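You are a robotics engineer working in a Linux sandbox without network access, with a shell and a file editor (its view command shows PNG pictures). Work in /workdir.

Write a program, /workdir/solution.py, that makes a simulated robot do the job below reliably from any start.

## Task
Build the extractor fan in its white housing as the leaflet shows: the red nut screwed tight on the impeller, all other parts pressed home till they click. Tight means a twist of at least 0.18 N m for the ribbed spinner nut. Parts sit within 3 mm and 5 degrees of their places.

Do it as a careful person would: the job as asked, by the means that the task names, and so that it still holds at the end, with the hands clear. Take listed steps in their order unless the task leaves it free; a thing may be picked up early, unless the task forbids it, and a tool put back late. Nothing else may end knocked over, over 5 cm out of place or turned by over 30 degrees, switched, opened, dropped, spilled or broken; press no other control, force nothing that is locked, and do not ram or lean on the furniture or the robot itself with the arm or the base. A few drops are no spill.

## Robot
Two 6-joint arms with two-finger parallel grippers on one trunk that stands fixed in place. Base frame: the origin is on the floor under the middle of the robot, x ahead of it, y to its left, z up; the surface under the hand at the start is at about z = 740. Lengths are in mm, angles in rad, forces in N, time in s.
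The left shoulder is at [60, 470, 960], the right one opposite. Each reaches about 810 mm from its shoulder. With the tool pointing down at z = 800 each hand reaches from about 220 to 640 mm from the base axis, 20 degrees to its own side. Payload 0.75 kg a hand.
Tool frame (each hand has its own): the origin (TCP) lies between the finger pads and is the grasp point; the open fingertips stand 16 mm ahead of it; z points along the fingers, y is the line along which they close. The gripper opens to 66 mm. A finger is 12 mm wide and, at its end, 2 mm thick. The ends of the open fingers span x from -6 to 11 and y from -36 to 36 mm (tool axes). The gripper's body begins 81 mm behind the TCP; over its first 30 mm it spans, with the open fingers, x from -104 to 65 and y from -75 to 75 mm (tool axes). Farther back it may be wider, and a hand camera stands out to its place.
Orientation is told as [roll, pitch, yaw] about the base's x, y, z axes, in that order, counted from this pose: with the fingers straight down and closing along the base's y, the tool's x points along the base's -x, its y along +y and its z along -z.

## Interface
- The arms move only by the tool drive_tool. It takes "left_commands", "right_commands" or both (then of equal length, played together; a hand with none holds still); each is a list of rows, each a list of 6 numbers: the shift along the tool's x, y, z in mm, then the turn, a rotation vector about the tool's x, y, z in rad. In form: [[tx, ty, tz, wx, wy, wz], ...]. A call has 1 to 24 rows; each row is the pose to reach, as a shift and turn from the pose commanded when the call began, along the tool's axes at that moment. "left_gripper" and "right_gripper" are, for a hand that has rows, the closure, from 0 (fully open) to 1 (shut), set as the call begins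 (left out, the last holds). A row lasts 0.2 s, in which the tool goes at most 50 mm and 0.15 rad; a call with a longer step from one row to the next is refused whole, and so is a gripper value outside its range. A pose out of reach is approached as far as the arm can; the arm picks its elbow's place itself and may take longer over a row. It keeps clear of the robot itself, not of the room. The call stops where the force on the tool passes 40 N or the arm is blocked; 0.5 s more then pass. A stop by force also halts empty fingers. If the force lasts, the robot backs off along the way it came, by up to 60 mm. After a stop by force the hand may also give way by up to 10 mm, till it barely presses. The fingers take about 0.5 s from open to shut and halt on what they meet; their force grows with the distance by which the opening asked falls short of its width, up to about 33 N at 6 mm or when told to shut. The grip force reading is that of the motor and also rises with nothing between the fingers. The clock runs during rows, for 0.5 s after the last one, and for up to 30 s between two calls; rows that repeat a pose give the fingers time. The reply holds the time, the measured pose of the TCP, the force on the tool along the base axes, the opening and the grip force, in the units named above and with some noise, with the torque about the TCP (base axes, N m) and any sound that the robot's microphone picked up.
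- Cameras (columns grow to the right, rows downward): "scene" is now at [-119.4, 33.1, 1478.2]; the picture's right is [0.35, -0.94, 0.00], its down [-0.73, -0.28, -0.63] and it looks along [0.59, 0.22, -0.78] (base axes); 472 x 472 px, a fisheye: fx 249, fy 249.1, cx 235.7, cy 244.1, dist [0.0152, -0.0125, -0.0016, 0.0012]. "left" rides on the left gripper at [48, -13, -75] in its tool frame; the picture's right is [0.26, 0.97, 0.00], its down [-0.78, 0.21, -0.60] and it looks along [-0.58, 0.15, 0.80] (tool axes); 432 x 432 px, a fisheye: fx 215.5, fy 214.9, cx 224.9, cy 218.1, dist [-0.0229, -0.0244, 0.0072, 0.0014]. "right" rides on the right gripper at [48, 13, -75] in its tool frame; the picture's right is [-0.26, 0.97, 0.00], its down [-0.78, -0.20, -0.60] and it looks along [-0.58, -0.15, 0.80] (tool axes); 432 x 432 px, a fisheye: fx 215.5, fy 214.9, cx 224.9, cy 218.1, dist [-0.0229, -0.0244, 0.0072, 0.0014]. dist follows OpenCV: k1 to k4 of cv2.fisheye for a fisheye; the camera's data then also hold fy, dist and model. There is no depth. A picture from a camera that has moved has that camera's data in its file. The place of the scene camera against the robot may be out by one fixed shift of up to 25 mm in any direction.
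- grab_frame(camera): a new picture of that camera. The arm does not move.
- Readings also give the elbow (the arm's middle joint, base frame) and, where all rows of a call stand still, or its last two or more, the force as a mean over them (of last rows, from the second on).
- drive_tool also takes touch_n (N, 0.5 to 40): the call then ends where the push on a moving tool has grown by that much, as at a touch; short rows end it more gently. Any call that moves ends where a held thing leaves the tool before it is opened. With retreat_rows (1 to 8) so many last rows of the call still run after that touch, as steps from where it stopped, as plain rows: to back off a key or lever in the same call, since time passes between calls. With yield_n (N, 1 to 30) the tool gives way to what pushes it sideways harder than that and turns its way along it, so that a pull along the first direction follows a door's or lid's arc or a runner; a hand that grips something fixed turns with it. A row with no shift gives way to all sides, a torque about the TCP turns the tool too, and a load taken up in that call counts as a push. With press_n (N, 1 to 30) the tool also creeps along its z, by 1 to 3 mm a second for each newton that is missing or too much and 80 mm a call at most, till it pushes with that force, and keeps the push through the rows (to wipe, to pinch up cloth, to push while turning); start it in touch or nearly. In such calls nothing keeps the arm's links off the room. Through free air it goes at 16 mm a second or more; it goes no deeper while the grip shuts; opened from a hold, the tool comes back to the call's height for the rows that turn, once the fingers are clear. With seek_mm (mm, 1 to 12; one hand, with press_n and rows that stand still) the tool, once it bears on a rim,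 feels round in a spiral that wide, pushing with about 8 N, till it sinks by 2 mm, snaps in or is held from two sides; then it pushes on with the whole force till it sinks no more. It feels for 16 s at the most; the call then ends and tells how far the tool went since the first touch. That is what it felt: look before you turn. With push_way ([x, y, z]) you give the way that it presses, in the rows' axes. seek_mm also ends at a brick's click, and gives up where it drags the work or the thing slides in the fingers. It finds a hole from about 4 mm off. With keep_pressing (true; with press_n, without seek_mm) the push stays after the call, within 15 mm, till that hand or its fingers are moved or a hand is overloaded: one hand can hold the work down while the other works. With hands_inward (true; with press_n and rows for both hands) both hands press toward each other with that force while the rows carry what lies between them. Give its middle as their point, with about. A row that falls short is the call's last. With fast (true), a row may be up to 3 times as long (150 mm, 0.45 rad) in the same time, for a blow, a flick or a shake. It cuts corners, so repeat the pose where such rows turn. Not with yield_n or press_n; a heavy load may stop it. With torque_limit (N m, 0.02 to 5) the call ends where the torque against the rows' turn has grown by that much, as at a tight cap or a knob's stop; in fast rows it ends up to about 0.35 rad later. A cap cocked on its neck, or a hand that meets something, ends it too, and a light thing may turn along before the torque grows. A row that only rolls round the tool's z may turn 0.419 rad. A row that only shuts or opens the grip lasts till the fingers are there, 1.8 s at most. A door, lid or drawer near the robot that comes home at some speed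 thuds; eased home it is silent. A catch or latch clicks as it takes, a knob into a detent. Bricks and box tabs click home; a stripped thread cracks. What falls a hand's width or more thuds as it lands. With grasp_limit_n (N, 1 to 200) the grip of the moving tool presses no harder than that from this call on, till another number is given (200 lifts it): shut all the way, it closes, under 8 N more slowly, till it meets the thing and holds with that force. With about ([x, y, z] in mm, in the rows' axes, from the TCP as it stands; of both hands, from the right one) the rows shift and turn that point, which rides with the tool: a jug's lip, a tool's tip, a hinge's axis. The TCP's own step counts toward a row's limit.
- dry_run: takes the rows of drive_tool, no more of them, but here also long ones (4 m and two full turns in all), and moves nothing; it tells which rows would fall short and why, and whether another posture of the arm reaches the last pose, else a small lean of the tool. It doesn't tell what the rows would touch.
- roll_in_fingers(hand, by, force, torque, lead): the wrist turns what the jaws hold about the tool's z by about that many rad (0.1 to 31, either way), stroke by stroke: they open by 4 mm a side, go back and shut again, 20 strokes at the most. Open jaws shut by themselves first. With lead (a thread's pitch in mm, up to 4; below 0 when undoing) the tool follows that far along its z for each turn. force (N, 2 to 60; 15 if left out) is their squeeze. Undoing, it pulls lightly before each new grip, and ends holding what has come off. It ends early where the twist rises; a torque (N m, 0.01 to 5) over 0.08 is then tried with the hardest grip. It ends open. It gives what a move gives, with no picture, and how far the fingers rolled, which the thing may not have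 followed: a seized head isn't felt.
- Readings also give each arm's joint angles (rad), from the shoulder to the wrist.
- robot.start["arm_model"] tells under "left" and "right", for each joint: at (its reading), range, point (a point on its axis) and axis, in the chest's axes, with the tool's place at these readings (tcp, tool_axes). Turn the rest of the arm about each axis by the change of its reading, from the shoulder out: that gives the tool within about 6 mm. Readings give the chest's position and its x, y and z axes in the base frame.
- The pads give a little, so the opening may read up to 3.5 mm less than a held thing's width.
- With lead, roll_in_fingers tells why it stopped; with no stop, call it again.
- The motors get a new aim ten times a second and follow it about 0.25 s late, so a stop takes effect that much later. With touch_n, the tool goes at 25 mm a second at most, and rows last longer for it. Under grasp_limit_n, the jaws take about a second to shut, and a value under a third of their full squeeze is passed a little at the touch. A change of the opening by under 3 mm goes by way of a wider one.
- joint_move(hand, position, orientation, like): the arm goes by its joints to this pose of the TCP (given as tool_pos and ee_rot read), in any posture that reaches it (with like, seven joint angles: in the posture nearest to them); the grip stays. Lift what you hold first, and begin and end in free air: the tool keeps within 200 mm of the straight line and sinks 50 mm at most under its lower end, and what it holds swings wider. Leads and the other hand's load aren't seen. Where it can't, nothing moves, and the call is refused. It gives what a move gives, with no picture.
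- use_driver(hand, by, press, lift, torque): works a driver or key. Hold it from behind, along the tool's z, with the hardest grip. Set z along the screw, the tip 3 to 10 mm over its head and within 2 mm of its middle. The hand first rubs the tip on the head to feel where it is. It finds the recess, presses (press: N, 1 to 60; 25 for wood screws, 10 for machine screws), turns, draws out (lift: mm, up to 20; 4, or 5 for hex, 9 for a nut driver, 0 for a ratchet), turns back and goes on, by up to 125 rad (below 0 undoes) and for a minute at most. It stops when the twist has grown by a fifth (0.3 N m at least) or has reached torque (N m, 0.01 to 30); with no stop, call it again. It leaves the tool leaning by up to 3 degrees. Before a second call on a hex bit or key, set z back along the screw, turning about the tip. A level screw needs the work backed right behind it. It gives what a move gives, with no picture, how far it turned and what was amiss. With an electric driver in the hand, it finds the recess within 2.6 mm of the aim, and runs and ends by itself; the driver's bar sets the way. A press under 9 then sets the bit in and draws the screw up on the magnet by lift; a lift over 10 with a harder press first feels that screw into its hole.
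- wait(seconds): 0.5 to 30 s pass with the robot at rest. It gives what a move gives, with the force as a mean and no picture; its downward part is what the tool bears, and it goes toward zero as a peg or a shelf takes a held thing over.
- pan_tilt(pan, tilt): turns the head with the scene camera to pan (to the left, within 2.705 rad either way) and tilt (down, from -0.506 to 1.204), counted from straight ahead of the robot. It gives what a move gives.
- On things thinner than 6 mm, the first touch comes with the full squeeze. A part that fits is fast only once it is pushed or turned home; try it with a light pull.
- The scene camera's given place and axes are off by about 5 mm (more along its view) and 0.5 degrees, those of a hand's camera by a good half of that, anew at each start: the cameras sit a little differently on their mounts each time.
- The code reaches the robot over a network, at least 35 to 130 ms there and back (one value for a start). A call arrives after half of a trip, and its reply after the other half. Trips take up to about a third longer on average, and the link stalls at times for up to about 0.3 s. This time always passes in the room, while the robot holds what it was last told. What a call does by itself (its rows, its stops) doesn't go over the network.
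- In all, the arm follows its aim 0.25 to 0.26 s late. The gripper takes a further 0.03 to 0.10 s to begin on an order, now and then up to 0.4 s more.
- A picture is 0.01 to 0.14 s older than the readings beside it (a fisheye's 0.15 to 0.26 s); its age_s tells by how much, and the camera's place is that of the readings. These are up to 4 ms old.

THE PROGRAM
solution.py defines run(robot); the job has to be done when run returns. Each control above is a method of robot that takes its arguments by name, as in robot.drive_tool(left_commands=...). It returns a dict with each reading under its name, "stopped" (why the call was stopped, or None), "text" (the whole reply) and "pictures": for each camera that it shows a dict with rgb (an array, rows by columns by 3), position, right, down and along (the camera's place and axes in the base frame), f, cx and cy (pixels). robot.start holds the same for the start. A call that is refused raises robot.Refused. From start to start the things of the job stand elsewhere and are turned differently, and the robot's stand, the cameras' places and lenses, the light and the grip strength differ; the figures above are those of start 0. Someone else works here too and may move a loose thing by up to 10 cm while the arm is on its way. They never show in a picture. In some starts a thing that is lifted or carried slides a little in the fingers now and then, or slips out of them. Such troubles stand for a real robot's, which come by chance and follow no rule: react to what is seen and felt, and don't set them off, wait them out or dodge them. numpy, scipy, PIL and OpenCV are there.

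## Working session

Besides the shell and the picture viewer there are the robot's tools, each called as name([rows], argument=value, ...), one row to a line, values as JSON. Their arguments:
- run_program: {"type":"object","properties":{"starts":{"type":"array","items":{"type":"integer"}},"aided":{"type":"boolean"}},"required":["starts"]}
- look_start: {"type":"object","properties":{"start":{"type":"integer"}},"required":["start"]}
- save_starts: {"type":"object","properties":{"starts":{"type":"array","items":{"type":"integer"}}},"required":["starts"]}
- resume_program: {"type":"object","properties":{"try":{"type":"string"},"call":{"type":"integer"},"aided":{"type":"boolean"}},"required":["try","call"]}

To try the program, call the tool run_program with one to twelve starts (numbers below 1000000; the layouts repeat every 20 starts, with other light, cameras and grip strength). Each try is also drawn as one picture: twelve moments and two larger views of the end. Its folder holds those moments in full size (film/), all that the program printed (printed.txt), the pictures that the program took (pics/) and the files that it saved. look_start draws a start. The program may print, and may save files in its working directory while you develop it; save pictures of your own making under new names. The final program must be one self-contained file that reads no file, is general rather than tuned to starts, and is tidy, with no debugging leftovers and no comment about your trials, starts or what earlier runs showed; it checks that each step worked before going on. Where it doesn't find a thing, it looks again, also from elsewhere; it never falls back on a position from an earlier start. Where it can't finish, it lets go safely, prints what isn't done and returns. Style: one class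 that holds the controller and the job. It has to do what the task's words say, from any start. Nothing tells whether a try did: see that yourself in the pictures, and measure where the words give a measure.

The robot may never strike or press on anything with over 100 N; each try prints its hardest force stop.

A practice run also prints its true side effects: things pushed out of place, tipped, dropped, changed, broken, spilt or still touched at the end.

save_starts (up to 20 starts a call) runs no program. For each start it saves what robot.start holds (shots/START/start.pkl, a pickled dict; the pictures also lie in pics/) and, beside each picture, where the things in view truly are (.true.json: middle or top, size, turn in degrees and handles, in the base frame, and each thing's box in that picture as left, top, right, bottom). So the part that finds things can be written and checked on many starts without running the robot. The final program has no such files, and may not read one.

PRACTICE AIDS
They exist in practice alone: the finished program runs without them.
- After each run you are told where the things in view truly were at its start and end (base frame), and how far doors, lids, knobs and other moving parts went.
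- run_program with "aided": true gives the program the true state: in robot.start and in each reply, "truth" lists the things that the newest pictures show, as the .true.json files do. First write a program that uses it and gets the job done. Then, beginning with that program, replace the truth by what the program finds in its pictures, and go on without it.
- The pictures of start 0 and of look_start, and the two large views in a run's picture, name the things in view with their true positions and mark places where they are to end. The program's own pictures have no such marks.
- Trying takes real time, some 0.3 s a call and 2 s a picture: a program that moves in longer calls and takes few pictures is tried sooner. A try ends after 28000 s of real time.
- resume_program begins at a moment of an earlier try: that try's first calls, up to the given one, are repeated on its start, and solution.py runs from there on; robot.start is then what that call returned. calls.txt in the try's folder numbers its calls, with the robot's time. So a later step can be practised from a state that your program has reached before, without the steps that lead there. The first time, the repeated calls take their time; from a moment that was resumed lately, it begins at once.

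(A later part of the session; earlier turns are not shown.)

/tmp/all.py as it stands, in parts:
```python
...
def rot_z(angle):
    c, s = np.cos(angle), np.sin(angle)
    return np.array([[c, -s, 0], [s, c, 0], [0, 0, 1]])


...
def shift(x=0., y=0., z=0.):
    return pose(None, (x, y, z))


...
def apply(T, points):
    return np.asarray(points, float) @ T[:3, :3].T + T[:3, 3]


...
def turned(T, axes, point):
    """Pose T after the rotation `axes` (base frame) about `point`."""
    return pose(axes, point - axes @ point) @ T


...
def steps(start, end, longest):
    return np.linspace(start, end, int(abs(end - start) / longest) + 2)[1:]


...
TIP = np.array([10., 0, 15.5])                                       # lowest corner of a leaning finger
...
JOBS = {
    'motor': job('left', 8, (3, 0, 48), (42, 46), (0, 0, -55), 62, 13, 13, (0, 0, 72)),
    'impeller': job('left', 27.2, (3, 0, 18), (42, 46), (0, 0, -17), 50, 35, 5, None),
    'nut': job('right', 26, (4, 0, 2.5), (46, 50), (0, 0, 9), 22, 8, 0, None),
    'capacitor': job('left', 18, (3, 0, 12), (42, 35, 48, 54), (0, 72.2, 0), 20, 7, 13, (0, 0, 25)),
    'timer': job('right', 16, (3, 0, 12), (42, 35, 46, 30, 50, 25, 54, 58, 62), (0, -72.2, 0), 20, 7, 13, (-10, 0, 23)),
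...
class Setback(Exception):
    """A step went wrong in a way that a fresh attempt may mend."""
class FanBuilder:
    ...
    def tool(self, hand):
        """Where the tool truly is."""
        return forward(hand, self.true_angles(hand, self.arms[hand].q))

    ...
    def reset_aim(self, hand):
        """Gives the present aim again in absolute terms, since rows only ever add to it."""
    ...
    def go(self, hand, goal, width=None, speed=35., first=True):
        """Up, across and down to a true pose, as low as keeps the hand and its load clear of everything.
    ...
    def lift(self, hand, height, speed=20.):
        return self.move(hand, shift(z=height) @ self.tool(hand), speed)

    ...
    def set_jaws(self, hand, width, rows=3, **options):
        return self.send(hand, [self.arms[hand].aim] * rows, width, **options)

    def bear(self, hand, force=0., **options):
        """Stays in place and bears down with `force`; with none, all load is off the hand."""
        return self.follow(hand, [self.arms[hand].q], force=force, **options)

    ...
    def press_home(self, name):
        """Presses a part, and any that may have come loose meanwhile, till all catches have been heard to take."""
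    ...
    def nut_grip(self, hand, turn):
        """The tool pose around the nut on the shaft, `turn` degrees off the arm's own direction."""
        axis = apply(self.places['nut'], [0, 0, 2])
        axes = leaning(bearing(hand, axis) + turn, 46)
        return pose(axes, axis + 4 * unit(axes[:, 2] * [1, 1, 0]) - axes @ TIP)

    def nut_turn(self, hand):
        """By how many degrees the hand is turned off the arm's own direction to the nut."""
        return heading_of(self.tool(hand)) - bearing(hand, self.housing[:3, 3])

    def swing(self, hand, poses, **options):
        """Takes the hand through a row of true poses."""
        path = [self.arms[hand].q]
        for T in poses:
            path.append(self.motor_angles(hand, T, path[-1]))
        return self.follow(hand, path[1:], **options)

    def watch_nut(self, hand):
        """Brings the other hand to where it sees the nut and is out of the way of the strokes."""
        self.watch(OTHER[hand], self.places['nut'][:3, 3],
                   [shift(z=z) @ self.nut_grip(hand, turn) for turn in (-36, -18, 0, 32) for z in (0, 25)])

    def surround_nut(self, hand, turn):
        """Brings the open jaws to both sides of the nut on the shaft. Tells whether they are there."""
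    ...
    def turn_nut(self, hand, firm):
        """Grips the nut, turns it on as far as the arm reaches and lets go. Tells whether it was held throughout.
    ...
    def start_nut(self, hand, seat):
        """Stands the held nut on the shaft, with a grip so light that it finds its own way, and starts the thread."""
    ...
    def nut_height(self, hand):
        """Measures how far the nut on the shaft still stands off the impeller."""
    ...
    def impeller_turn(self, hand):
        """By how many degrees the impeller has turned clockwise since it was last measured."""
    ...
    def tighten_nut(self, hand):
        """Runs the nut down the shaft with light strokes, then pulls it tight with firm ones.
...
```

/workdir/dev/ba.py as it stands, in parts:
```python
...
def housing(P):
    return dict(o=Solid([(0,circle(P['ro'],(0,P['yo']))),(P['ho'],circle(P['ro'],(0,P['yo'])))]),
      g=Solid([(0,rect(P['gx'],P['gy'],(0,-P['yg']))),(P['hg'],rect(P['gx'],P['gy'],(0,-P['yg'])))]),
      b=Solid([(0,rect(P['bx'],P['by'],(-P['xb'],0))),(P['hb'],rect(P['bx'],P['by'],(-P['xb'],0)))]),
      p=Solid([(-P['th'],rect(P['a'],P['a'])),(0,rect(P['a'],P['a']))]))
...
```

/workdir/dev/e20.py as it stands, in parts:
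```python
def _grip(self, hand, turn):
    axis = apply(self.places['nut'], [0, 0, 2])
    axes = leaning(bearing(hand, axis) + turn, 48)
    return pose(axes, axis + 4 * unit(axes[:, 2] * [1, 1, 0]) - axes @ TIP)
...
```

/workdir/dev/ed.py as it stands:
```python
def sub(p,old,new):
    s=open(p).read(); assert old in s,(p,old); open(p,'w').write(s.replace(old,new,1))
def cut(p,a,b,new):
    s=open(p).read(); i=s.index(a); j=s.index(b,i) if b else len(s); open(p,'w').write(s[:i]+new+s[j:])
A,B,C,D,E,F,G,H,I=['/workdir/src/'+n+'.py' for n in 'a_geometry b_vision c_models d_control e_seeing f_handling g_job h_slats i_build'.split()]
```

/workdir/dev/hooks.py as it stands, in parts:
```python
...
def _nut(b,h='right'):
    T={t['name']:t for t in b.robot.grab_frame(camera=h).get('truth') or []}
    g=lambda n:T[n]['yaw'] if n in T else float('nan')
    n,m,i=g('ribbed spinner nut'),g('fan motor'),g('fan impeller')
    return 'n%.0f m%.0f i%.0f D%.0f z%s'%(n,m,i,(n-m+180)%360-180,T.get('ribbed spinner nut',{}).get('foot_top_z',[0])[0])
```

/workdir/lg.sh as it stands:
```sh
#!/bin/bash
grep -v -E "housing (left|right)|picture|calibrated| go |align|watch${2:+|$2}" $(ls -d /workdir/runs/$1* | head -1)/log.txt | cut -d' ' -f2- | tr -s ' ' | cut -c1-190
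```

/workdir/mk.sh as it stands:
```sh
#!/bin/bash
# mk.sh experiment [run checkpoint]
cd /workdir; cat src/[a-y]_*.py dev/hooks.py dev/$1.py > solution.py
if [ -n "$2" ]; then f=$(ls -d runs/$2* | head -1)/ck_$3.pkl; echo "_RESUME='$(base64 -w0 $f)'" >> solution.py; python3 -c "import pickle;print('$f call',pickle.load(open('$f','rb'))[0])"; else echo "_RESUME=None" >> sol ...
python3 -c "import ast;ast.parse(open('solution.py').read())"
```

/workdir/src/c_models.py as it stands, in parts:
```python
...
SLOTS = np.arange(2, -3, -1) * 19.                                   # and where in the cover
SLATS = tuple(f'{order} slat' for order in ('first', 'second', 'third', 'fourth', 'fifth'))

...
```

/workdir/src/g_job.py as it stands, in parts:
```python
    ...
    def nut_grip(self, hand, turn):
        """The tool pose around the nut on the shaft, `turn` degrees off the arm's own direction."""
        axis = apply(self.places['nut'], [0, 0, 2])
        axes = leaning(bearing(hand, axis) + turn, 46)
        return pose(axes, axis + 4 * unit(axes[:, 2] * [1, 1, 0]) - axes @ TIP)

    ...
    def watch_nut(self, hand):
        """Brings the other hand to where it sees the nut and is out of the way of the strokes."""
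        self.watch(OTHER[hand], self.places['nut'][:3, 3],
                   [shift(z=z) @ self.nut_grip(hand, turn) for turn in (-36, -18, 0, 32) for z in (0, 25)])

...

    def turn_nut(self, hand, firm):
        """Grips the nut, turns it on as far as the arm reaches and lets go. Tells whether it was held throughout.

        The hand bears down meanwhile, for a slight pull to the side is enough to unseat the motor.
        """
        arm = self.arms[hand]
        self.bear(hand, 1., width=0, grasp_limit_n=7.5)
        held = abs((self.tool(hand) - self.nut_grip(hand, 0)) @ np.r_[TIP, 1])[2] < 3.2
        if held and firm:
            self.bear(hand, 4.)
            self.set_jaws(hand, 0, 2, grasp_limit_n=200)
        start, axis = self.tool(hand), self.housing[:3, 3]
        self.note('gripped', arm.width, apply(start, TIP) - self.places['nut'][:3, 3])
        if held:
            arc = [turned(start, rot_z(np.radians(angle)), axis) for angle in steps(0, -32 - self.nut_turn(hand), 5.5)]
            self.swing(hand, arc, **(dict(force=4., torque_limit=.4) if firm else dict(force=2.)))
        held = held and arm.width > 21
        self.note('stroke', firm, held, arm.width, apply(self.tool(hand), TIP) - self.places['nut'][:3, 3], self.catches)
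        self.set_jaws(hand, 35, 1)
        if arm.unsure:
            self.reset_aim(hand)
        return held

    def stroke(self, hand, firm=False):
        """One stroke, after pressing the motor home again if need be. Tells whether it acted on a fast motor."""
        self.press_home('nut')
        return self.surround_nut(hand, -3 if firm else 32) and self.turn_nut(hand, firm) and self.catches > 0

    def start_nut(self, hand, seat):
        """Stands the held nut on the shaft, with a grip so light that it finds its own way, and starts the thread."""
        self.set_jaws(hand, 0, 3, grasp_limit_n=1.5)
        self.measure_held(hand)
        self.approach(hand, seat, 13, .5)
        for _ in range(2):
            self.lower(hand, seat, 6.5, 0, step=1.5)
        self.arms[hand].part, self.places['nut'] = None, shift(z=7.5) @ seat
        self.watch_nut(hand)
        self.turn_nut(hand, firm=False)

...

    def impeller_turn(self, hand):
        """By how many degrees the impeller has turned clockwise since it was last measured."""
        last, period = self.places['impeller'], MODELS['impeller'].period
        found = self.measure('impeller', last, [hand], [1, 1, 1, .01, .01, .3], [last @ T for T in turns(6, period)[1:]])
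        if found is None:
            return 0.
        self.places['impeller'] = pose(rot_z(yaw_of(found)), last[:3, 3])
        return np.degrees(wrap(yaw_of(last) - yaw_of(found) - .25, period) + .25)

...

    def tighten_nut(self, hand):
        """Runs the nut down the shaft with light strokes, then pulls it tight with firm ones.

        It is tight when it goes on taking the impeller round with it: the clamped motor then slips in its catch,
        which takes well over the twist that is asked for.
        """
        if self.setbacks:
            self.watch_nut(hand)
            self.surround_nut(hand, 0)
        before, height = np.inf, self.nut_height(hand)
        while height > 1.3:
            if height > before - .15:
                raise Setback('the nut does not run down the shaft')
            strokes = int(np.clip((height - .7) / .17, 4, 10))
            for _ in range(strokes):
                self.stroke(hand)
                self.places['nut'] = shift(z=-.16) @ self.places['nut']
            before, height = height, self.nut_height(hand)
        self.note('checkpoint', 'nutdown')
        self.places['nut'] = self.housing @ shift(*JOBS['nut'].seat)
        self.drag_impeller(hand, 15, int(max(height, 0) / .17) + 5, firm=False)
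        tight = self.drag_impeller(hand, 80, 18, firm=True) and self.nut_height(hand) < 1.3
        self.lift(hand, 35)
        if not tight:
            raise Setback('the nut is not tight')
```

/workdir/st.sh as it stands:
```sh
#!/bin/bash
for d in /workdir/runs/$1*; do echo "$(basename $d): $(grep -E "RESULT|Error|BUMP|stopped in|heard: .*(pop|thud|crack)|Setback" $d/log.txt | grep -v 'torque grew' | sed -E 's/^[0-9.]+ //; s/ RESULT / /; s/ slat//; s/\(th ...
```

```bash
cd /workdir && ./lg.sh 047 "settled|truth|lower" | cut -c1-170; ./lg.sh 045 "settled|truth|lower|measure" | grep stroke | cut -c1-170 | head -60
```

```text
 c423 !! heard: pop
c426 tq F4.0 lim0.1 pNone t30..13 w22.9>22.9 z2.8>2.8 tw0.05 Mz0.15 F[20. 13. -3.] ff31.8 0 n-54 m-106 i-61 D52 z814.0
 c435 !! heard: snap
c447 tq F4.0 lim0.1 pNone t10..-8 w22.9>22.9 z0.6>0.9 tw0.24 Mz0.08 F[-4. -7. 5.] ff32.0 1 n-76 m-106 i-60 D30 z814.0
c456 tq F4.0 lim0.1 pNone t-10..-29 w22.9>22.9 z3.2>3.0 tw0.14 Mz0.24 F[ -9. -13. 6.] ff32.2 1 n-96 m-106 i-61 D10 z814.0
 c461 !! stopped in row 8 (right hand): the torque grew by the amount asked; the commanded pose is now the measured one
 c462 !! heard: pop
c465 tq F4.0 lim0.1 pNone t30..9 w23.5>22.9 z3.6>4.0 stopped in row 8 (right hand): tw-0.07 Mz-0.15 F[-5. -2. -2.] ff28.6 0 n-107 m-106 i-61 D-1 z814.0
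 c474 !! heard: snap
c487 tq F4.0 lim0.15 pNone t30..-30 w24.4>23.2 z4.8>4.7 tw-0.13 Mz0.31 F[-10. -14. 7.] ff29.0 1 n-140 m-120 i-77 D-20 z814.0
 c492 !! stopped in row 5 (right hand): the torque grew by the amount asked; the commanded pose is now the measured one
c496 tq F4.0 lim0.2 pNone t30..18 w23.5>22.9 z2.7>3.1 stopped in row 5 (right hand): tw-0.03 Mz-0.22 F[-6. -3. -2.] ff28.8 1 n-142 m-122 i-79 D-20 z814.0
 c501 !! stopped in row 6 (right hand): the torque grew by the amount asked; the commanded pose is now the measured one
 c502 !! heard: pop
c505 tq F4.0 lim0.2 pNone t30..17 w23.2>22.9 z4.6>4.7 stopped in row 6 (right hand): tw0.01 Mz-0.24 F[-8. -3. -3.] ff30.8 0 n-143 m-123 i-80 D-20 z814.0
 c513 !! heard: snap
 c521 !! stopped in row 8 (right hand): the torque grew by the amount asked; the commanded pose is now the measured one
 c522 !! heard: pop
c525 tq F4.0 lim0.25 pNone t30..11 w23.5>22.6 z1.6>1.8 stopped in row 8 (right hand): tw-0.02 Mz-0.19 F[-4. -3. -3.] ff29.5 0 n-148 m-128 i-85 D-20 z814.0
 c533 !! heard: snap
 c546 !! heard: pop | stopped in row 8 (right hand): the torque grew by the amount asked; the commanded pose is now the measured one
c550 tq F4.0 lim0.25 pNone t30..11 w24.1>22.9 z0.8>0.6 stopped in row 8 (right hand): tw-0.05 Mz-0.10 F[-10. -6. 0.] ff26.8 0 n-149 m-129 i-86 D-20 z814.0
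 c557 !! heard: snap
 c571 !! heard: pop
 c572 !! heard: snap | stopped in row 15 (right hand): the torque grew by the amount asked; the commanded pose is now the measured one
c576 tq F9.0 lim0.25 pNone t30..-21 w24.4>23.2 z4.3>1.9 stopped in row 15 (right hand) tw0.09 Mz-0.22 F[7. 9. 2.] ff26.9 1 n-179 m-159 i-116 D-20 z814.0
 c581 !! heard: pop | stopped in row 4 (right hand): the torque grew by the amount asked; the commanded pose is now the measured one
c585 tq F9.0 lim0.3 pNone t30..21 w22.9>22.9 z2.8>4.2 stopped in row 4 (right hand): tw-0.08 Mz-0.11 F[-12. -9. -0.] ff32.4 0 n180 m-159 i-117 D-21 z815.0
 c592 !! heard: snap
 c600 !! heard: pop | stopped in row 4 (right hand): the torque grew by the amount asked; the commanded pose is now the measured one
c604 tq F14.0 lim0.3 pNone t30..18 w22.9>23.2 z1.0>1.1 stopped in row 4 (right hand): tw-0.13 Mz-0.10 F[-12. -9. 1.] ff32.8 0 n177 m-160 i-118 D-23 z814.0
 c612 !! heard: snap
 c626 !! heard: pop | stopped in row 2 (right hand): the force on the tool passed its limit at 40 N (the readings are from after the stop); the commanded pose is now the 
c630 tq F14.0 lim0.35 pNone t30..30 w23.2>22.9 z2.0>4.7 stopped in row 2 (right hand): tw-0.17 Mz-0.10 F[-17. -11. 0.] ff29.9 0 n-180 m-157 i-115 D-23 z815.0
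 c637 !! heard: snap
c656 tq F2.0 lim0.4 p8 t30..-30 w22.9>20.3 z2.0>-0.8 tw-0.17 Mz0.24 F[ 2. -5. 10.] ff29.6 1 n172 m-165 i-123 D-23 z814.0
 c672 !! stopped in row 2 (right hand): the force on the tool passed its limit at 44 N (the readings are from after the stop); the commanded pose is now the measured one
c675 tq F2.0 lim0.4 p14 t30..-30 w24.1>20.3 z0.8>-10.1 tw-0.24 Mz0.31 F[ -5. -12. 19.] ff26.7 1 n164 m-173 i-136 D-23 z814.0
c226 stroke mode0 f0 t38 dz0.8 w24.9 | t-38 w24.9 z-0.0 | tw-0.07 Mz0.24 F[-13. -17. 4.] ff8.4 1 n-174 m-102 i-85 D-72 z821.0
c231 stroke mode1 f0 t38 dz-0.1 w24.1 | t-38 w23.2 z0.8 | tw0.05 Mz0.19 F[-12. -17. 4.] ff6.7 1 n118 m-102 i-84 D-140 z821.0
c236 stroke mode0 f0 t38 dz-1.0 w24.6 | t-38 w24.6 z0.4 | tw0.03 Mz0.18 F[-14. -18. 5.] ff8.9 1 n41 m-102 i-91 D143 z821.0
c241 stroke mode1 f0 t38 dz-0.1 w25.2 | t-38 w23.5 z-0.2 | tw-0.03 Mz0.22 F[-12. -17. 4.] ff5.1 1 n-19 m-102 i-92 D83 z821.0
c246 stroke mode0 f0 t38 dz-0.0 w24.4 | t-38 w23.8 z0.4 | tw0.01 Mz0.24 F[-14. -18. 4.] ff7.1 1 n-99 m-102 i-90 D3 z820.0
c251 stroke mode1 f0 t38 dz0.6 w25.2 | t-38 w23.2 z0.9 | tw0.14 Mz0.21 F[-10. -16. 4.] ff9.1 1 n-154 m-102 i-89 D-52 z820.0
c256 stroke mode0 f0 t38 dz0.7 w24.4 | t-38 w23.5 z1.0 | tw0.08 Mz0.23 F[-10. -15. 3.] ff5.7 1 n120 m-102 i-92 D-138 z820.0
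c261 stroke mode1 f0 t38 dz-1.2 w25.2 | t-38 w25.2 z-0.6 | tw0.09 Mz0.18 F[-12. -16. 4.] ff5.0 1 n44 m-102 i-93 D146 z820.0
c266 stroke mode0 f0 t38 dz0.4 w24.9 | t-38 w23.5 z-1.0 | tw0.03 Mz0.19 F[-11. -15. 3.] ff6.1 1 n-17 m-102 i-91 D85 z819.0
c271 stroke mode1 f0 t38 dz-0.9 w24.9 | t-38 w25.2 z0.4 | tw-0.01 Mz0.20 F[-15. -18. 5.] ff5.7 1 n-86 m-102 i-90 D16 z819.0
c276 stroke mode0 f0 t38 dz-0.8 w23.8 | t-38 w23.2 z-0.0 | tw0.00 Mz0.21 F[-13. -16. 5.] ff7.0 1 n-154 m-102 i-93 D-52 z819.0
c281 stroke mode1 f0 t38 dz0.1 w24.9 | t-38 w23.8 z2.6 | tw0.05 Mz0.17 F[-14. -20. 5.] ff6.7 1 n124 m-102 i-92 D-134 z819.0
c286 stroke mode0 f0 t38 dz-0.3 w24.9 | t-38 w24.6 z1.1 | tw0.03 Mz0.21 F[-12. -17. 4.] ff5.6 1 n59 m-102 i-91 D161 z818.0
c291 stroke mode1 f0 t38 dz-0.1 w23.5 | t-38 w23.2 z2.0 | tw0.07 Mz0.19 F[-13. -18. 5.] ff8.9 0 n-17 m-106 i-95 D89 z818.0
c316 stroke mode0 f0 t38 dz-3.2 w24.6 | t-38 w24.4 z-2.1 | tw-0.04 Mz0.21 F[-13. -19. 4.] ff5.5 1 n-101 m-106 i-100 D5 z818.0
c321 stroke mode1 f0 t38 dz-0.1 w25.2 | t-38 w24.9 z0.9 | tw0.07 Mz0.20 F[-10. -17. 5.] ff9.0 1 n-175 m-106 i-92 D-69 z818.0
c326 stroke mode0 f0 t38 dz0.9 w23.8 | t-38 w23.5 z1.4 | tw-0.05 Mz0.21 F[-13. -16. 5.] ff6.3 1 n117 m-106 i-90 D-137 z817.0
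c331 stroke mode1 f0 t38 dz-0.4 w24.9 | t-38 w25.2 z1.1 | tw0.04 Mz0.19 F[-12. -18. 5.] ff5.3 1 n43 m-106 i-90 D149 z817.0
c336 stroke mode0 f0 t38 dz0.1 w24.9 | t-38 w23.2 z-0.4 | tw0.02 Mz0.19 F[-11. -16. 2.] ff7.2 1 n-19 m-106 i-91 D87 z817.0
c341 stroke mode1 f0 t38 dz0.1 w24.9 | t-38 w23.8 z1.8 | tw0.08 Mz0.19 F[-11. -16. 4.] ff6.3 1 n-102 m-106 i-91 D4 z817.0
c346 stroke mode0 f0 t38 dz0.5 w24.9 | t-38 w24.9 z0.6 | tw-0.02 Mz0.20 F[-12. -18. 4.] ff6.5 1 n-170 m-106 i-90 D-64 z816.0
c351 stroke mode1 f0 t38 dz-1.4 w23.5 | t-38 w23.2 z1.4 | tw0.08 Mz0.20 F[-12. -17. 4.] ff8.5 1 n116 m-106 i-89 D-138 z816.0
c356 stroke mode0 f0 t38 dz-2.2 w24.6 | t-38 w23.5 z-2.0 | tw0.03 Mz0.21 F[-11. -16. 3.] ff6.3 1 n30 m-106 i-85 D136 z816.0
c361 stroke mode1 f0 t38 dz0.3 w24.9 | t-38 w24.9 z0.9 | tw0.05 Mz0.21 F[-12. -17. 5.] ff7.7 1 n-45 m-106 i-79 D61 z815.0
c367 stroke mode0 f0 t38 dz0.6 w24.6 | t-15 w23.2 z-0.3 | t-38 w23.2 z-0.5 | tw0.01 Mz0.23 F[-10. -16. 2.] ff7.4 1 n-108 m-106 i-67 D-2 z815.0
c373 stroke mode1 f0 t38 dz0.3 w24.9 | t-15 w24.1 z1.4 | t-38 w24.1 z1.7 | tw0.05 Mz0.22 F[ -7. -14. 3.] ff8.5 1 n172 m-106 i-64 D-82 z815.0
c379 stroke mode0 f0 t38 dz0.1 w24.9 | t-15 w23.5 z-0.0 | t-38 w23.5 z-0.1 | tw0.10 Mz0.21 F[ -8. -14. 3.] ff6.7 1 n118 m-106 i-63 D-136 z815.0
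c385 stroke mode1 f0 t38 dz0.6 w24.9 | t-15 w24.4 z1.2 | t-38 w24.4 z1.6 | tw0.07 Mz0.19 F[ -9. -15. 3.] ff7.1 1 n35 m-106 i-61 D141 z815.0
c391 stroke mode0 f0 t38 dz0.4 w25.2 | t-15 w24.9 z0.1 | t-38 w24.9 z0.2 | tw0.08 Mz0.16 F[-13. -17. 4.] ff4.9 1 n-34 m-106 i-61 D72 z814.0
c397 stroke mode1 f0 t38 dz0.4 w23.8 | t-15 w23.2 z0.6 | t-38 w23.2 z0.6 | tw-0.12 Mz0.30 F[-12. -17. 4.] ff9.1 1 n-106 m-106 i-61 D0 z814.0
c403 stroke mode0 f0 t38 dz0.1 w24.9 | t-15 w24.9 z-0.3 | t-38 w24.1 z-0.9 | tw-0.11 Mz0.03 F[-7. -9. 5.] ff5.7 1 n-114 m-108 i-63 D-6 z814.0
c409 stroke mode1 f0 t38 dz0.1 w23.8 | t-15 w24.1 z0.2 | t-38 w24.4 z-0.4 | tw-0.27 Mz0.36 F[-11. -16. 3.] ff8.9 1 n-141 m-132 i-88 D-9 z814.0
c415 stroke mode0 f0 t38 dz1.0 w24.9 | t-15 w25.2 z1.7 | t-38 w23.8 z1.3 | tw-0.08 Mz0.27 F[-12. -17. 3.] ff5.3 1 n-151 m-140 i-96 D-11 z814.0
c422 stroke mode0 f15 t38 dz0.0 w24.4 | t-38 w23.8 z3.5 | tw-0.05 Mz0.22 F[-12. -16. 5.] ff15.4 0 n-177 m-165 i-121 D-12 z814.0
c438 stroke mode0 f15 t38 dz-4.0 w23.8 1 n-176 m-165 i-120 D-11 z814.0
c445 stroke mode0 f200 t38 dz-1.1 w23.2 | t-37 w23.8 z-0.4 | tw-0.30 Mz0.32 F[ -6. -11. 6.] ff33.4 1 n133 m157 i-159 D-24 z814.0
c451 stroke mode0 f200 t38 dz0.0 w23.8 | t-38 w24.1 z1.6 | tw-0.07 Mz0.32 F[-11. -15. 6.] ff30.3 0 n92 m116 i160 D-24 z814.0
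c466 stroke mode0 f200 t38 dz-4.2 w24.1 1 n92 m116 i159 D-24 z814.0
c472 stroke mode0 f200 t38 dz1.9 w23.5 | t-37 w22.9 z1.6 | tw-0.14 Mz0.31 F[ -9. -14. 6.] ff30.3 1 n73 m98 i141 D-25 z814.0
c479 stroke mode0 f200 t38 dz0.7 w23.8 | t-38 w0.0 z13.5 | tw-0.05 Mz-0.03 F[-2. -3. -1.] ff23.5 1 n33 m58 i102 D-25 z814.0
c491 stroke mode0 f200 t38 dz-0.3 w24.4 | t-38 w22.9 z-0.9 | tw-0.13 Mz0.30 F[ -7. -13. 8.] ff32.9 1 n25 m54 i96 D-29 z814.0
c498 stroke mode0 f200 t38 dz0.1 w23.8 | t17 w23.8 z1.9 | tw-0.08 Mz-0.19 F[-9. -5. -0.] ff32.8 0 n3 m35 i78 D-32 z814.0
```

```bash
cd /workdir && cp -r src bak/src_047 && cd dev && cat > x.py <<'EOF'
from ed import *
sub(G,"+ turn, 46)","+ turn, 48)")
sub(G,"for turn in (-36, -18, 0, 32) for z","for turn in (-42, -20, 0, 38) for z")
cut(G,"    def turn_nut(","    def start_nut(",'''    def turn_nut(self, hand, firm):
        """Grips the nut, turns it on as far as the arm reaches and lets go. Tells whether it withstood the full twist.

        The hand bears down meanwhile, for a slight pull to the side is enough to unseat the motor.
        """
        arm, tight = self.arms[hand], False
        self.bear(hand, 1., width=0, grasp_limit_n=7.5)
        if abs((self.tool(hand) - self.nut_grip(hand, 0)) @ np.r_[TIP, 1])[2] < 3.5:
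            if firm:
                self.set_jaws(hand, 0, 2, grasp_limit_n=200)
                self.bear(hand, 4.)
            start, axis = self.tool(hand), self.housing[:3, 3]
            angles = steps(0, (-30 if firm else -38) - self.nut_turn(hand), 3.5 if firm else 5.5)
            self.swing(hand, [turned(start, rot_z(np.radians(angle)), axis) for angle in angles],
                       **(dict(force=4., torque_limit=TIGHT) if firm else dict(force=2.)))
            tight = 'torque' in self.stop and arm.width > 21
        self.note('stroke', firm, tight, arm.width, apply(self.tool(hand), TIP) - self.places['nut'][:3, 3], self.catches, _nut(self) if firm else '')
        if self.stop:
            self.bear(hand, 1.)
        self.set_jaws(hand, 35, 1)
        if arm.unsure:
            self.reset_aim(hand)
        return tight

    def stroke(self, hand, firm=False):
        """One stroke, after pressing the motor home again if need be. Tells whether the nut withstood the full twist."""
        self.press_home('nut')
        return self.surround_nut(hand, 30 if firm else 38) and self.turn_nut(hand, firm)

''')
cut(G,"    def impeller_turn(",None,'''    def tighten_nut(self, hand):
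        """Runs the nut down the shaft with light strokes, then pulls it tight with firm ones."""
        if self.setbacks:
            self.watch_nut(hand)
            self.surround_nut(hand, 0)
        before, height = np.inf, self.nut_height(hand)
        while height > 1.3:
            if height > before - .15:
                raise Setback('the nut does not run down the shaft')
            for _ in range(int(np.clip((height - .7) / STROKE, 4, 10))):
                self.stroke(hand)
                self.places['nut'] = shift(z=-.9 * STROKE) @ self.places['nut']
            before, height = height, self.nut_height(hand)
        self.note('checkpoint', 'nutdown')
        self.places['nut'] = self.housing @ shift(*JOBS['nut'].seat)
        for _ in range(int(max(height, 0) / STROKE) + 1):
            self.stroke(hand)
        stops = 0
        for _ in range(14):
            if stops < 2 and not self.cracked:
                stops += self.stroke(hand, firm=True)
        tight = stops == 2 and not self.cracked and self.nut_height(hand) < 1.5
        self.lift(hand, 35)
        if not tight:
            raise Setback('the nut is not tight')
''')
sub(C,"SLATS = tuple(","STROKE = .25                                                         # the nut's way down the shaft in one stroke\nTIGHT = .27                                                          # the twist it has to withstand, with a margin\nSLATS = tuple(")
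EOF
python3 x.py && cd .. && ./mk.sh e19
```

```text
(no output)
```

run_program(starts=[2,4,6,7], aided=true)

```text
start 2: the program ran to its end; ended at 658 s after 511 calls; force stops 0; side effects: none; picture: runs/048_start2/film.png
truly, at the start (base frame, mm): fan impeller middle [651.0, 189.0, 753.0], turned -113.0 degrees; fan motor middle [534.0, 205.0, 776.0], turned -59.0 degrees; ribbed spinner nut middle [539.0, -394.0, 748.0], turned -82.0 degrees; timer module middle [638.0, -372.0, 752.0], turned -58.0 degrees; switch module middle [671.0, -430.0, 752.0], turned -81.0 degrees; fan cover middle [588.0, -229.0, 761.0], turned -86.0 degrees; grille slat middle [555.0, 383.0, 760.0], turned -121.0 degrees; grille slat middle [579.0, 369.0, 760.0], turned -121.0 degrees; grille slat middle [603.0, 355.0, 760.0], turned -121.0 degrees; grille slat middle [627.0, 340.0, 760.0], turned -121.0 degrees; grille slat middle [651.0, 326.0, 760.0], turned -121.0 degrees; slat stand middle [603.0, 355.0, 748.0], turned -121.0 degrees
truly, at the end (base frame, mm): fan impeller middle [651.0, 189.0, 753.0], turned -113.0 degrees; fan motor middle [534.0, 205.0, 776.0], turned -59.0 degrees; ribbed spinner nut middle [539.0, -394.0, 748.0], turned -82.0 degrees; capacitor middle [585.0, -437.0, 752.0], turned -125.0 degrees; timer module middle [638.0, -372.0, 752.0], turned -58.0 degrees; switch module middle [671.0, -430.0, 752.0], turned -81.0 degrees; fan cover middle [580.0, 0.0, 827.0], turned -90.0 degrees; grille slat middle [618.0, 0.0, 846.0], turned 90.0 degrees; grille slat middle [599.0, 0.0, 846.0], turned 90.0 degrees; grille slat middle [580.0, 0.0, 846.0], turned 90.0 degrees; grille slat middle [561.0, 0.0, 846.0], turned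 90.0 degrees; grille slat middle [542.0, 0.0, 846.0], turned 90.0 degrees; slat stand middle [592.0, 361.0, 748.0], turned -121.0 degrees
The fan is built.

start 4: the program ran to its end; ended at 719 s after 566 calls; force stops 2, the hardest at 40 N; side effects: none; picture: runs/048_start4/film.png
truly, at the start (base frame, mm): fan impeller middle [560.0, 175.0, 753.0], turned -88.0 degrees; fan motor middle [417.0, 179.0, 776.0], turned -74.0 degrees; ribbed spinner nut middle [391.0, -360.0, 748.0], turned -59.0 degrees; capacitor middle [448.0, -386.0, 752.0], turned -88.0 degrees; timer module middle [640.0, -405.0, 752.0], turned -90.0 degrees; switch module middle [726.0, -288.0, 752.0], turned -116.0 degrees; fan cover middle [551.0, -243.0, 761.0], turned -76.0 degrees; grille slat middle [527.0, 391.0, 760.0], turned -115.0 degrees; grille slat middle [552.0, 380.0, 760.0], turned -115.0 degrees; grille slat middle [577.0, 368.0, 760.0], turned -115.0 degrees; grille slat middle [603.0, 356.0, 760.0], turned -115.0 degrees; grille slat middle [628.0, 345.0, 760.0], turned -115.0 degrees
truly, at the end (base frame, mm): fan impeller middle [560.0, 175.0, 753.0], turned -88.0 degrees; fan motor middle [417.0, 179.0, 776.0], turned -74.0 degrees; ribbed spinner nut middle [391.0, -360.0, 748.0], turned -59.0 degrees; capacitor middle [448.0, -386.0, 752.0], turned -88.0 degrees; timer module middle [640.0, -405.0, 752.0], turned -90.0 degrees; switch module middle [726.0, -288.0, 752.0], turned -116.0 degrees; fan cover middle [580.0, 0.0, 827.0], turned -90.0 degrees; grille slat middle [618.0, 0.0, 846.0], turned 90.0 degrees; grille slat middle [599.0, 0.0, 846.0], turned 90.0 degrees; grille slat middle [580.0, 0.0, 846.0], turned 90.0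 degrees; grille slat middle [561.0, 0.0, 846.0], turned 90.0 degrees; grille slat middle [542.0, 0.0, 846.0], turned 90.0 degrees; slat stand middle [584.0, 366.0, 748.0], turned -114.0 degrees
The fan is built.

start 6: the program ran to its end; ended at 1757 s after 1280 calls; force stops 1, the hardest at 40 N; side effects: none; picture: runs/048_start6/film.png
truly, at the start (base frame, mm): fan impeller middle [619.0, 243.0, 753.0], turned -87.0 degrees; fan motor middle [397.0, 56.0, 776.0], turned -114.0 degrees; ribbed spinner nut middle [400.0, -266.0, 748.0], turned -53.0 degrees; capacitor middle [556.0, -420.0, 752.0], turned -97.0 degrees; timer module middle [670.0, -276.0, 752.0], turned -83.0 degrees; switch module middle [603.0, -441.0, 752.0], turned -114.0 degrees; fan cover middle [535.0, -255.0, 761.0], turned -89.0 degrees; grille slat middle [543.0, 369.0, 760.0], turned -80.0 degrees; grille slat middle [571.0, 374.0, 760.0], turned -80.0 degrees; grille slat middle [598.0, 379.0, 760.0], turned -80.0 degrees; grille slat middle [626.0, 384.0, 760.0], turned -80.0 degrees; grille slat middle [654.0, 389.0, 760.0], turned -80.0 degrees; slat stand middle [598.0, 379.0, 748.0], turned -80.0 degrees
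truly, at the end (base frame, mm): fan impeller middle [619.0, 243.0, 753.0], turned -87.0 degrees; fan motor middle [397.0, 56.0, 776.0], turned -114.0 degrees; ribbed spinner nut middle [400.0, -266.0, 748.0], turned -53.0 degrees; timer module middle [670.0, -276.0, 752.0], turned -83.0 degrees; switch module middle [603.0, -441.0, 752.0], turned -114.0 degrees; fan cover middle [580.0, 1.0, 827.0], turned -90.0 degrees; grille slat middle [618.0, 1.0, 846.0], turned -90.0 degrees; grille slat middle [599.0, 1.0, 846.0], turned -90.0 degrees; grille slat middle [580.0, 1.0, 846.0], turned -90.0 degrees; grille slat middle [561.0, 1.0, 846.0], turned -90.0 degrees; grille slat middle [541.0, 1.0, 847.0], turned -90.0 degrees; leaflet middle [860.0, 104.0, 873.0], turned -77.0 degrees; slat stand middle [598.0, 379.0, 748.0], turned -80.0 degrees
Trying again: the first slat could not be picked up.
Trying again: the first slat could not be picked up.
Trying again: the second slat could not be picked up.
Trying again: the second slat could not be picked up.
Trying again: the second slat could not be picked up.
Trying again: the third slat could not be picked up.
Trying again: the fifth slat slipped out of the fingers.
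f.stock[0]], 0, 10)
                                                 ~~~~~~~~~~^^^
IndexError: tuple index out of range

start 7: the program ran to its end; ended at 632 s after 465 calls; force stops 0; side effects: none; picture: runs/048_start7/film.png
truly, at the start (base frame, mm): fan impeller middle [634.0, 221.0, 753.0], turned -95.0 degrees; fan motor middle [489.0, 127.0, 776.0], turned -55.0 degrees; ribbed spinner nut middle [434.0, -409.0, 748.0], turned -57.0 degrees; capacitor middle [608.0, -407.0, 752.0], turned -89.0 degrees; timer module middle [681.0, -298.0, 752.0], turned -94.0 degrees; switch module middle [722.0, -343.0, 752.0], turned -117.0 degrees; fan cover middle [537.0, -240.0, 761.0], turned -84.0 degrees; grille slat middle [408.0, 335.0, 760.0], turned -77.0 degrees; grille slat middle [435.0, 342.0, 760.0], turned -77.0 degrees; grille slat middle [462.0, 348.0, 760.0], turned -77.0 degrees; grille slat middle [489.0, 354.0, 760.0], turned -77.0 degrees; grille slat middle [517.0, 360.0, 760.0], turned -77.0 degrees; slat stand middle [462.0, 348.0, 748.0], turned -77.0 degrees
truly, at the end (base frame, mm): fan impeller middle [634.0, 221.0, 753.0], turned -95.0 degrees; fan motor middle [489.0, 127.0, 776.0], turned -55.0 degrees; ribbed spinner nut middle [434.0, -409.0, 748.0], turned -57.0 degrees; capacitor middle [608.0, -407.0, 752.0], turned -89.0 degrees; timer module middle [681.0, -298.0, 752.0], turned -94.0 degrees; switch module middle [722.0, -343.0, 752.0], turned -117.0 degrees; fan cover middle [580.0, 0.0, 827.0], turned -90.0 degrees; grille slat middle [618.0, 0.0, 846.0], turned -90.0 degrees; grille slat middle [599.0, 0.0, 846.0], turned -90.0 degrees; grille slat middle [580.0, 0.0, 846.0], turned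 -90.0 degrees; grille slat middle [561.0, 0.0, 846.0], turned -90.0 degrees; grille slat middle [542.0, 0.0, 846.0], turned -90.0 degrees; slat stand middle [463.0, 348.0, 748.0], turned -77.0 degrees
The fan is built.
```

```bash
cd /workdir; ./st.sh 048; ./lg.sh 048_start6 "settled|lower|sweep" | sed -n '1,400p' | grep -n -E "RESULT|Setback|gripped|near|spot|!!" | sed -n '14,70p' | cut -c1-150
```

```text
048_start2: c125 cover 1; c169 !! heard: pop;c223 first 2; c271 !! heard: pop;c318 second 3;c383 third 4; c424 !! heard: pop;c448 fourth 5;c509 fifth 6;
048_start4: c123 cover 1;c184 first 2; c233 !! heard: pop;c257 second 3; c301 !! heard: pop;c330 third 4; c351 !! BUMP left [ 0. 0.7 -6.1];c390 fourth 5; c487 !! heard: pop; c507 !! stopped in row 2 (right hand): the force on the tool passed its limit at 40 N ; c539 !! stopped in row 2 (right hand): the force on the tool passed its limit at 40 N ;c564 fifth 6;
048_start6: c124 cover 1;c220 Setback the first could not be picked up;c313 Setback the first could not be picked up;c431 first 2;c525 Setback the second could not be picked up;c615 Setback the second could not be picked up;c711 Setback the second could not be picked up; c803 !! heard: pop; c832 !! heard: pop; c835 !! stopped in row 2 (right hand): the force on the tool passed its limit at 40 N ;c855 second 3;c949 Setback the third could not be picked up; c1036 !! heard: pop;c1061 third 4; c1118 !! heard: pop;c1144 fourth 5; c1231 !! heard: pop; c1280 !! heard: pop;c1280 Setback the fifth slipped out of the fingers;run:1710 experiment:1720 build:1662 fit_all:1635 fit_part:1613 fetch_slat:1581 plan_slat:1559 Error IndexError('tuple index out of range');
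048_start7: c121 cover 1;c184 first 2; c231 !! heard: pop;c259 second 3;c333 third 4;c388 fourth 5;c463 fifth 6;
17: c120 !! heard: snap
19:c124 RESULT cover 1
22:c128 near stand 0.54 370 0.03 T[604.4 377.9 740.3 0. 0. 9.5]
23:c131 near stand 0.42 282 0.41 T[604.4 378.1 740.5 0. 0. 9.6]
24:c138 spot stand 0.76 0.61 811 T[603.8 376.2 741. 0. -0. 9.8]
25:c142 near stand 0.61 409 0.09 T[604.3 378.1 740.3 0. 0. 9.5]
26:c145 near stand 0.47 320 0.44 T[604.4 378.3 740.4 0. 0. 9.6]
27:c148 near stand 0.37 176 0.67 T[604.4 378.2 740.5 0. 0. 9.6]
28:c155 spot stand 0.76 0.63 838 T[603.7 376.3 741.1 0. -0. 9.8]
29:c159 near stand 0.67 454 0.03 T[604.4 377.8 740.3 -0. -0. 9.6]
30:c162 near stand 0.43 292 0.35 T[604.3 378.1 740.3 0. 0. 9.6]
31:c169 spot stand 0.77 0.61 804 T[603.5 376.3 741. -0. -0. 9.7]
32:c173 near stand 0.59 399 0.12 T[604.6 377.9 740.2 0. 0. 9.6]
33:c176 near stand 0.46 310 0.13 T[604.3 378.2 740.6 0. 0. 9.6]
34:c179 near stand 0.35 161 0.13 T[604.2 378.3 740.7 0. 0. 9.6]
35:c186 spot stand 0.78 0.65 855 T[603.9 376.3 741.1 -0. -0. 9.8]
36:c190 near stand 0.62 420 0.03 T[604.3 378.1 740.4 -0. 0. 9.6]
37:c193 near stand 0.48 325 0.24 T[604.4 378.1 740.3 -0. 0. 9.6]
38:c196 near stand 0.31 141 0.22 T[604.3 378.3 740.4 -0. 0. 9.6]
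39:c203 spot stand 0.77 0.61 797 T[603.8 376.4 741. 0. -0. 9.8]
40:c207 near stand 0.62 419 0.05 T[604.5 377.9 740.4 -0. -0. 9.6]
41:c210 near stand 0.46 313 0.11 T[604.4 378.3 740.6 -0. 0. 9.7]
42:c213 near stand 0.43 195 0.65 T[604.4 378.3 740.6 -0. 0. 9.7]
43:c220 spot stand 0.79 0.54 719 T[603.9 376.2 740.8 -0. -0. 9.8]
44:c220 Setback the first slat could not be picked up
45:c224 near stand 0.61 415 0.07 T[604.3 377.7 740.4 -0. 0. 9.5]
46:c227 near stand 0.46 313 0.20 T[604.3 378.1 740.6 -0. 0. 9.6]
47:c230 near stand 0.37 164 0.26 T[604.2 378.2 740.6 -0. 0. 9.7]
48:c237 spot stand 0.78 0.67 883 T[603.9 376.3 740.9 0. -0. 9.8]
49:c241 near stand 0.62 426 0.03 T[604.2 377.9 740.1 0. -0. 9.5]
50:c244 near stand 0.46 313 0.17 T[604.1 378.3 740.4 0. 0. 9.6]
51:c247 near stand 0.38 173 0.70 T[604.2 378.2 740.4 -0. 0. 9.6]
52:c254 spot stand 0.78 0.58 759 T[603.8 376.4 740.9 -0. 0. 9.7]
53:c258 near stand 0.61 420 0.02 T[604.2 378.2 740.2 -0. 0. 9.5]
54:c261 near stand 0.45 308 0.18 T[604.4 378.2 740.2 -0. 0. 9.6]
55:c264 near stand 0.33 152 0.28 T[604.3 378.2 740.3 -0. 0. 9.6]
56:c271 spot stand 0.78 0.63 823 T[603.8 376.2 740.8 -0. -0. 9.8]
57:c275 near stand 0.63 423 0.04 T[604.2 377.7 740.1 0. -0. 9.5]
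58:c278 near stand 0.44 299 0.27 T[604.2 378.3 740.3 0. 0. 9.6]
59:c285 spot stand 0.79 0.61 805 T[603.9 376.1 741.2 0. -0. 9.8]
60:c289 near stand 0.64 434 0.26 T[604.4 377.6 740. -0. 0. 9.5]
61:c292 near stand 0.42 288 0.36 T[604.2 378.2 740.3 -0. 0. 9.6]
62:c299 spot stand 0.79 0.53 696 T[603.7 376.3 740.8 0. -0. 9.8]
63:c303 near stand 0.66 449 0.15 T[604.2 377.9 740.7 -0. 0. 9.5]
64:c306 near stand 0.44 299 0.16 T[604.1 378.2 740.7 0. 0. 9.6]
65:c313 spot stand 0.77 0.59 785 T[603.9 376.4 740.7 0. -0. 9.7]
66:c313 Setback the first slat could not be picked up
67:c317 near stand 0.64 432 0.06 T[604.5 378.1 740.3 0. 0. 9.5]
68:c320 near stand 0.45 304 0.16 T[604.3 378.4 740.5 0. 0. 9.6]
69:c323 near stand 0.41 177 0.73 T[604.3 378.3 740.5 -0. 0. 9.6]
70:c330 spot stand 0.78 0.59 785 T[603.8 376.2 741. -0. -0. 9.8]
71:c334 near stand 0.60 405 0.15 T[604.3 378. 740.2 0. -0. 9.5]
72:c337 near stand 0.41 283 0.10 T[604.4 378.3 740.3 0. 0. 9.6]
73:c344 spot stand 0.78 0.57 751 T[603.7 376.3 740.9 0. -0. 9.8]
74:c348 near stand 0.64 433 0.05 T[604.3 377.9 740.4 0. 0. 9.5]
75:c351 near stand 0.44 300 0.11 T[604.4 378. 740.5 -0. 0. 9.6]
76:c358 spot stand 0.77 0.66 879 T[603.7 376.4 741.1 -0. -0. 9.8]
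```

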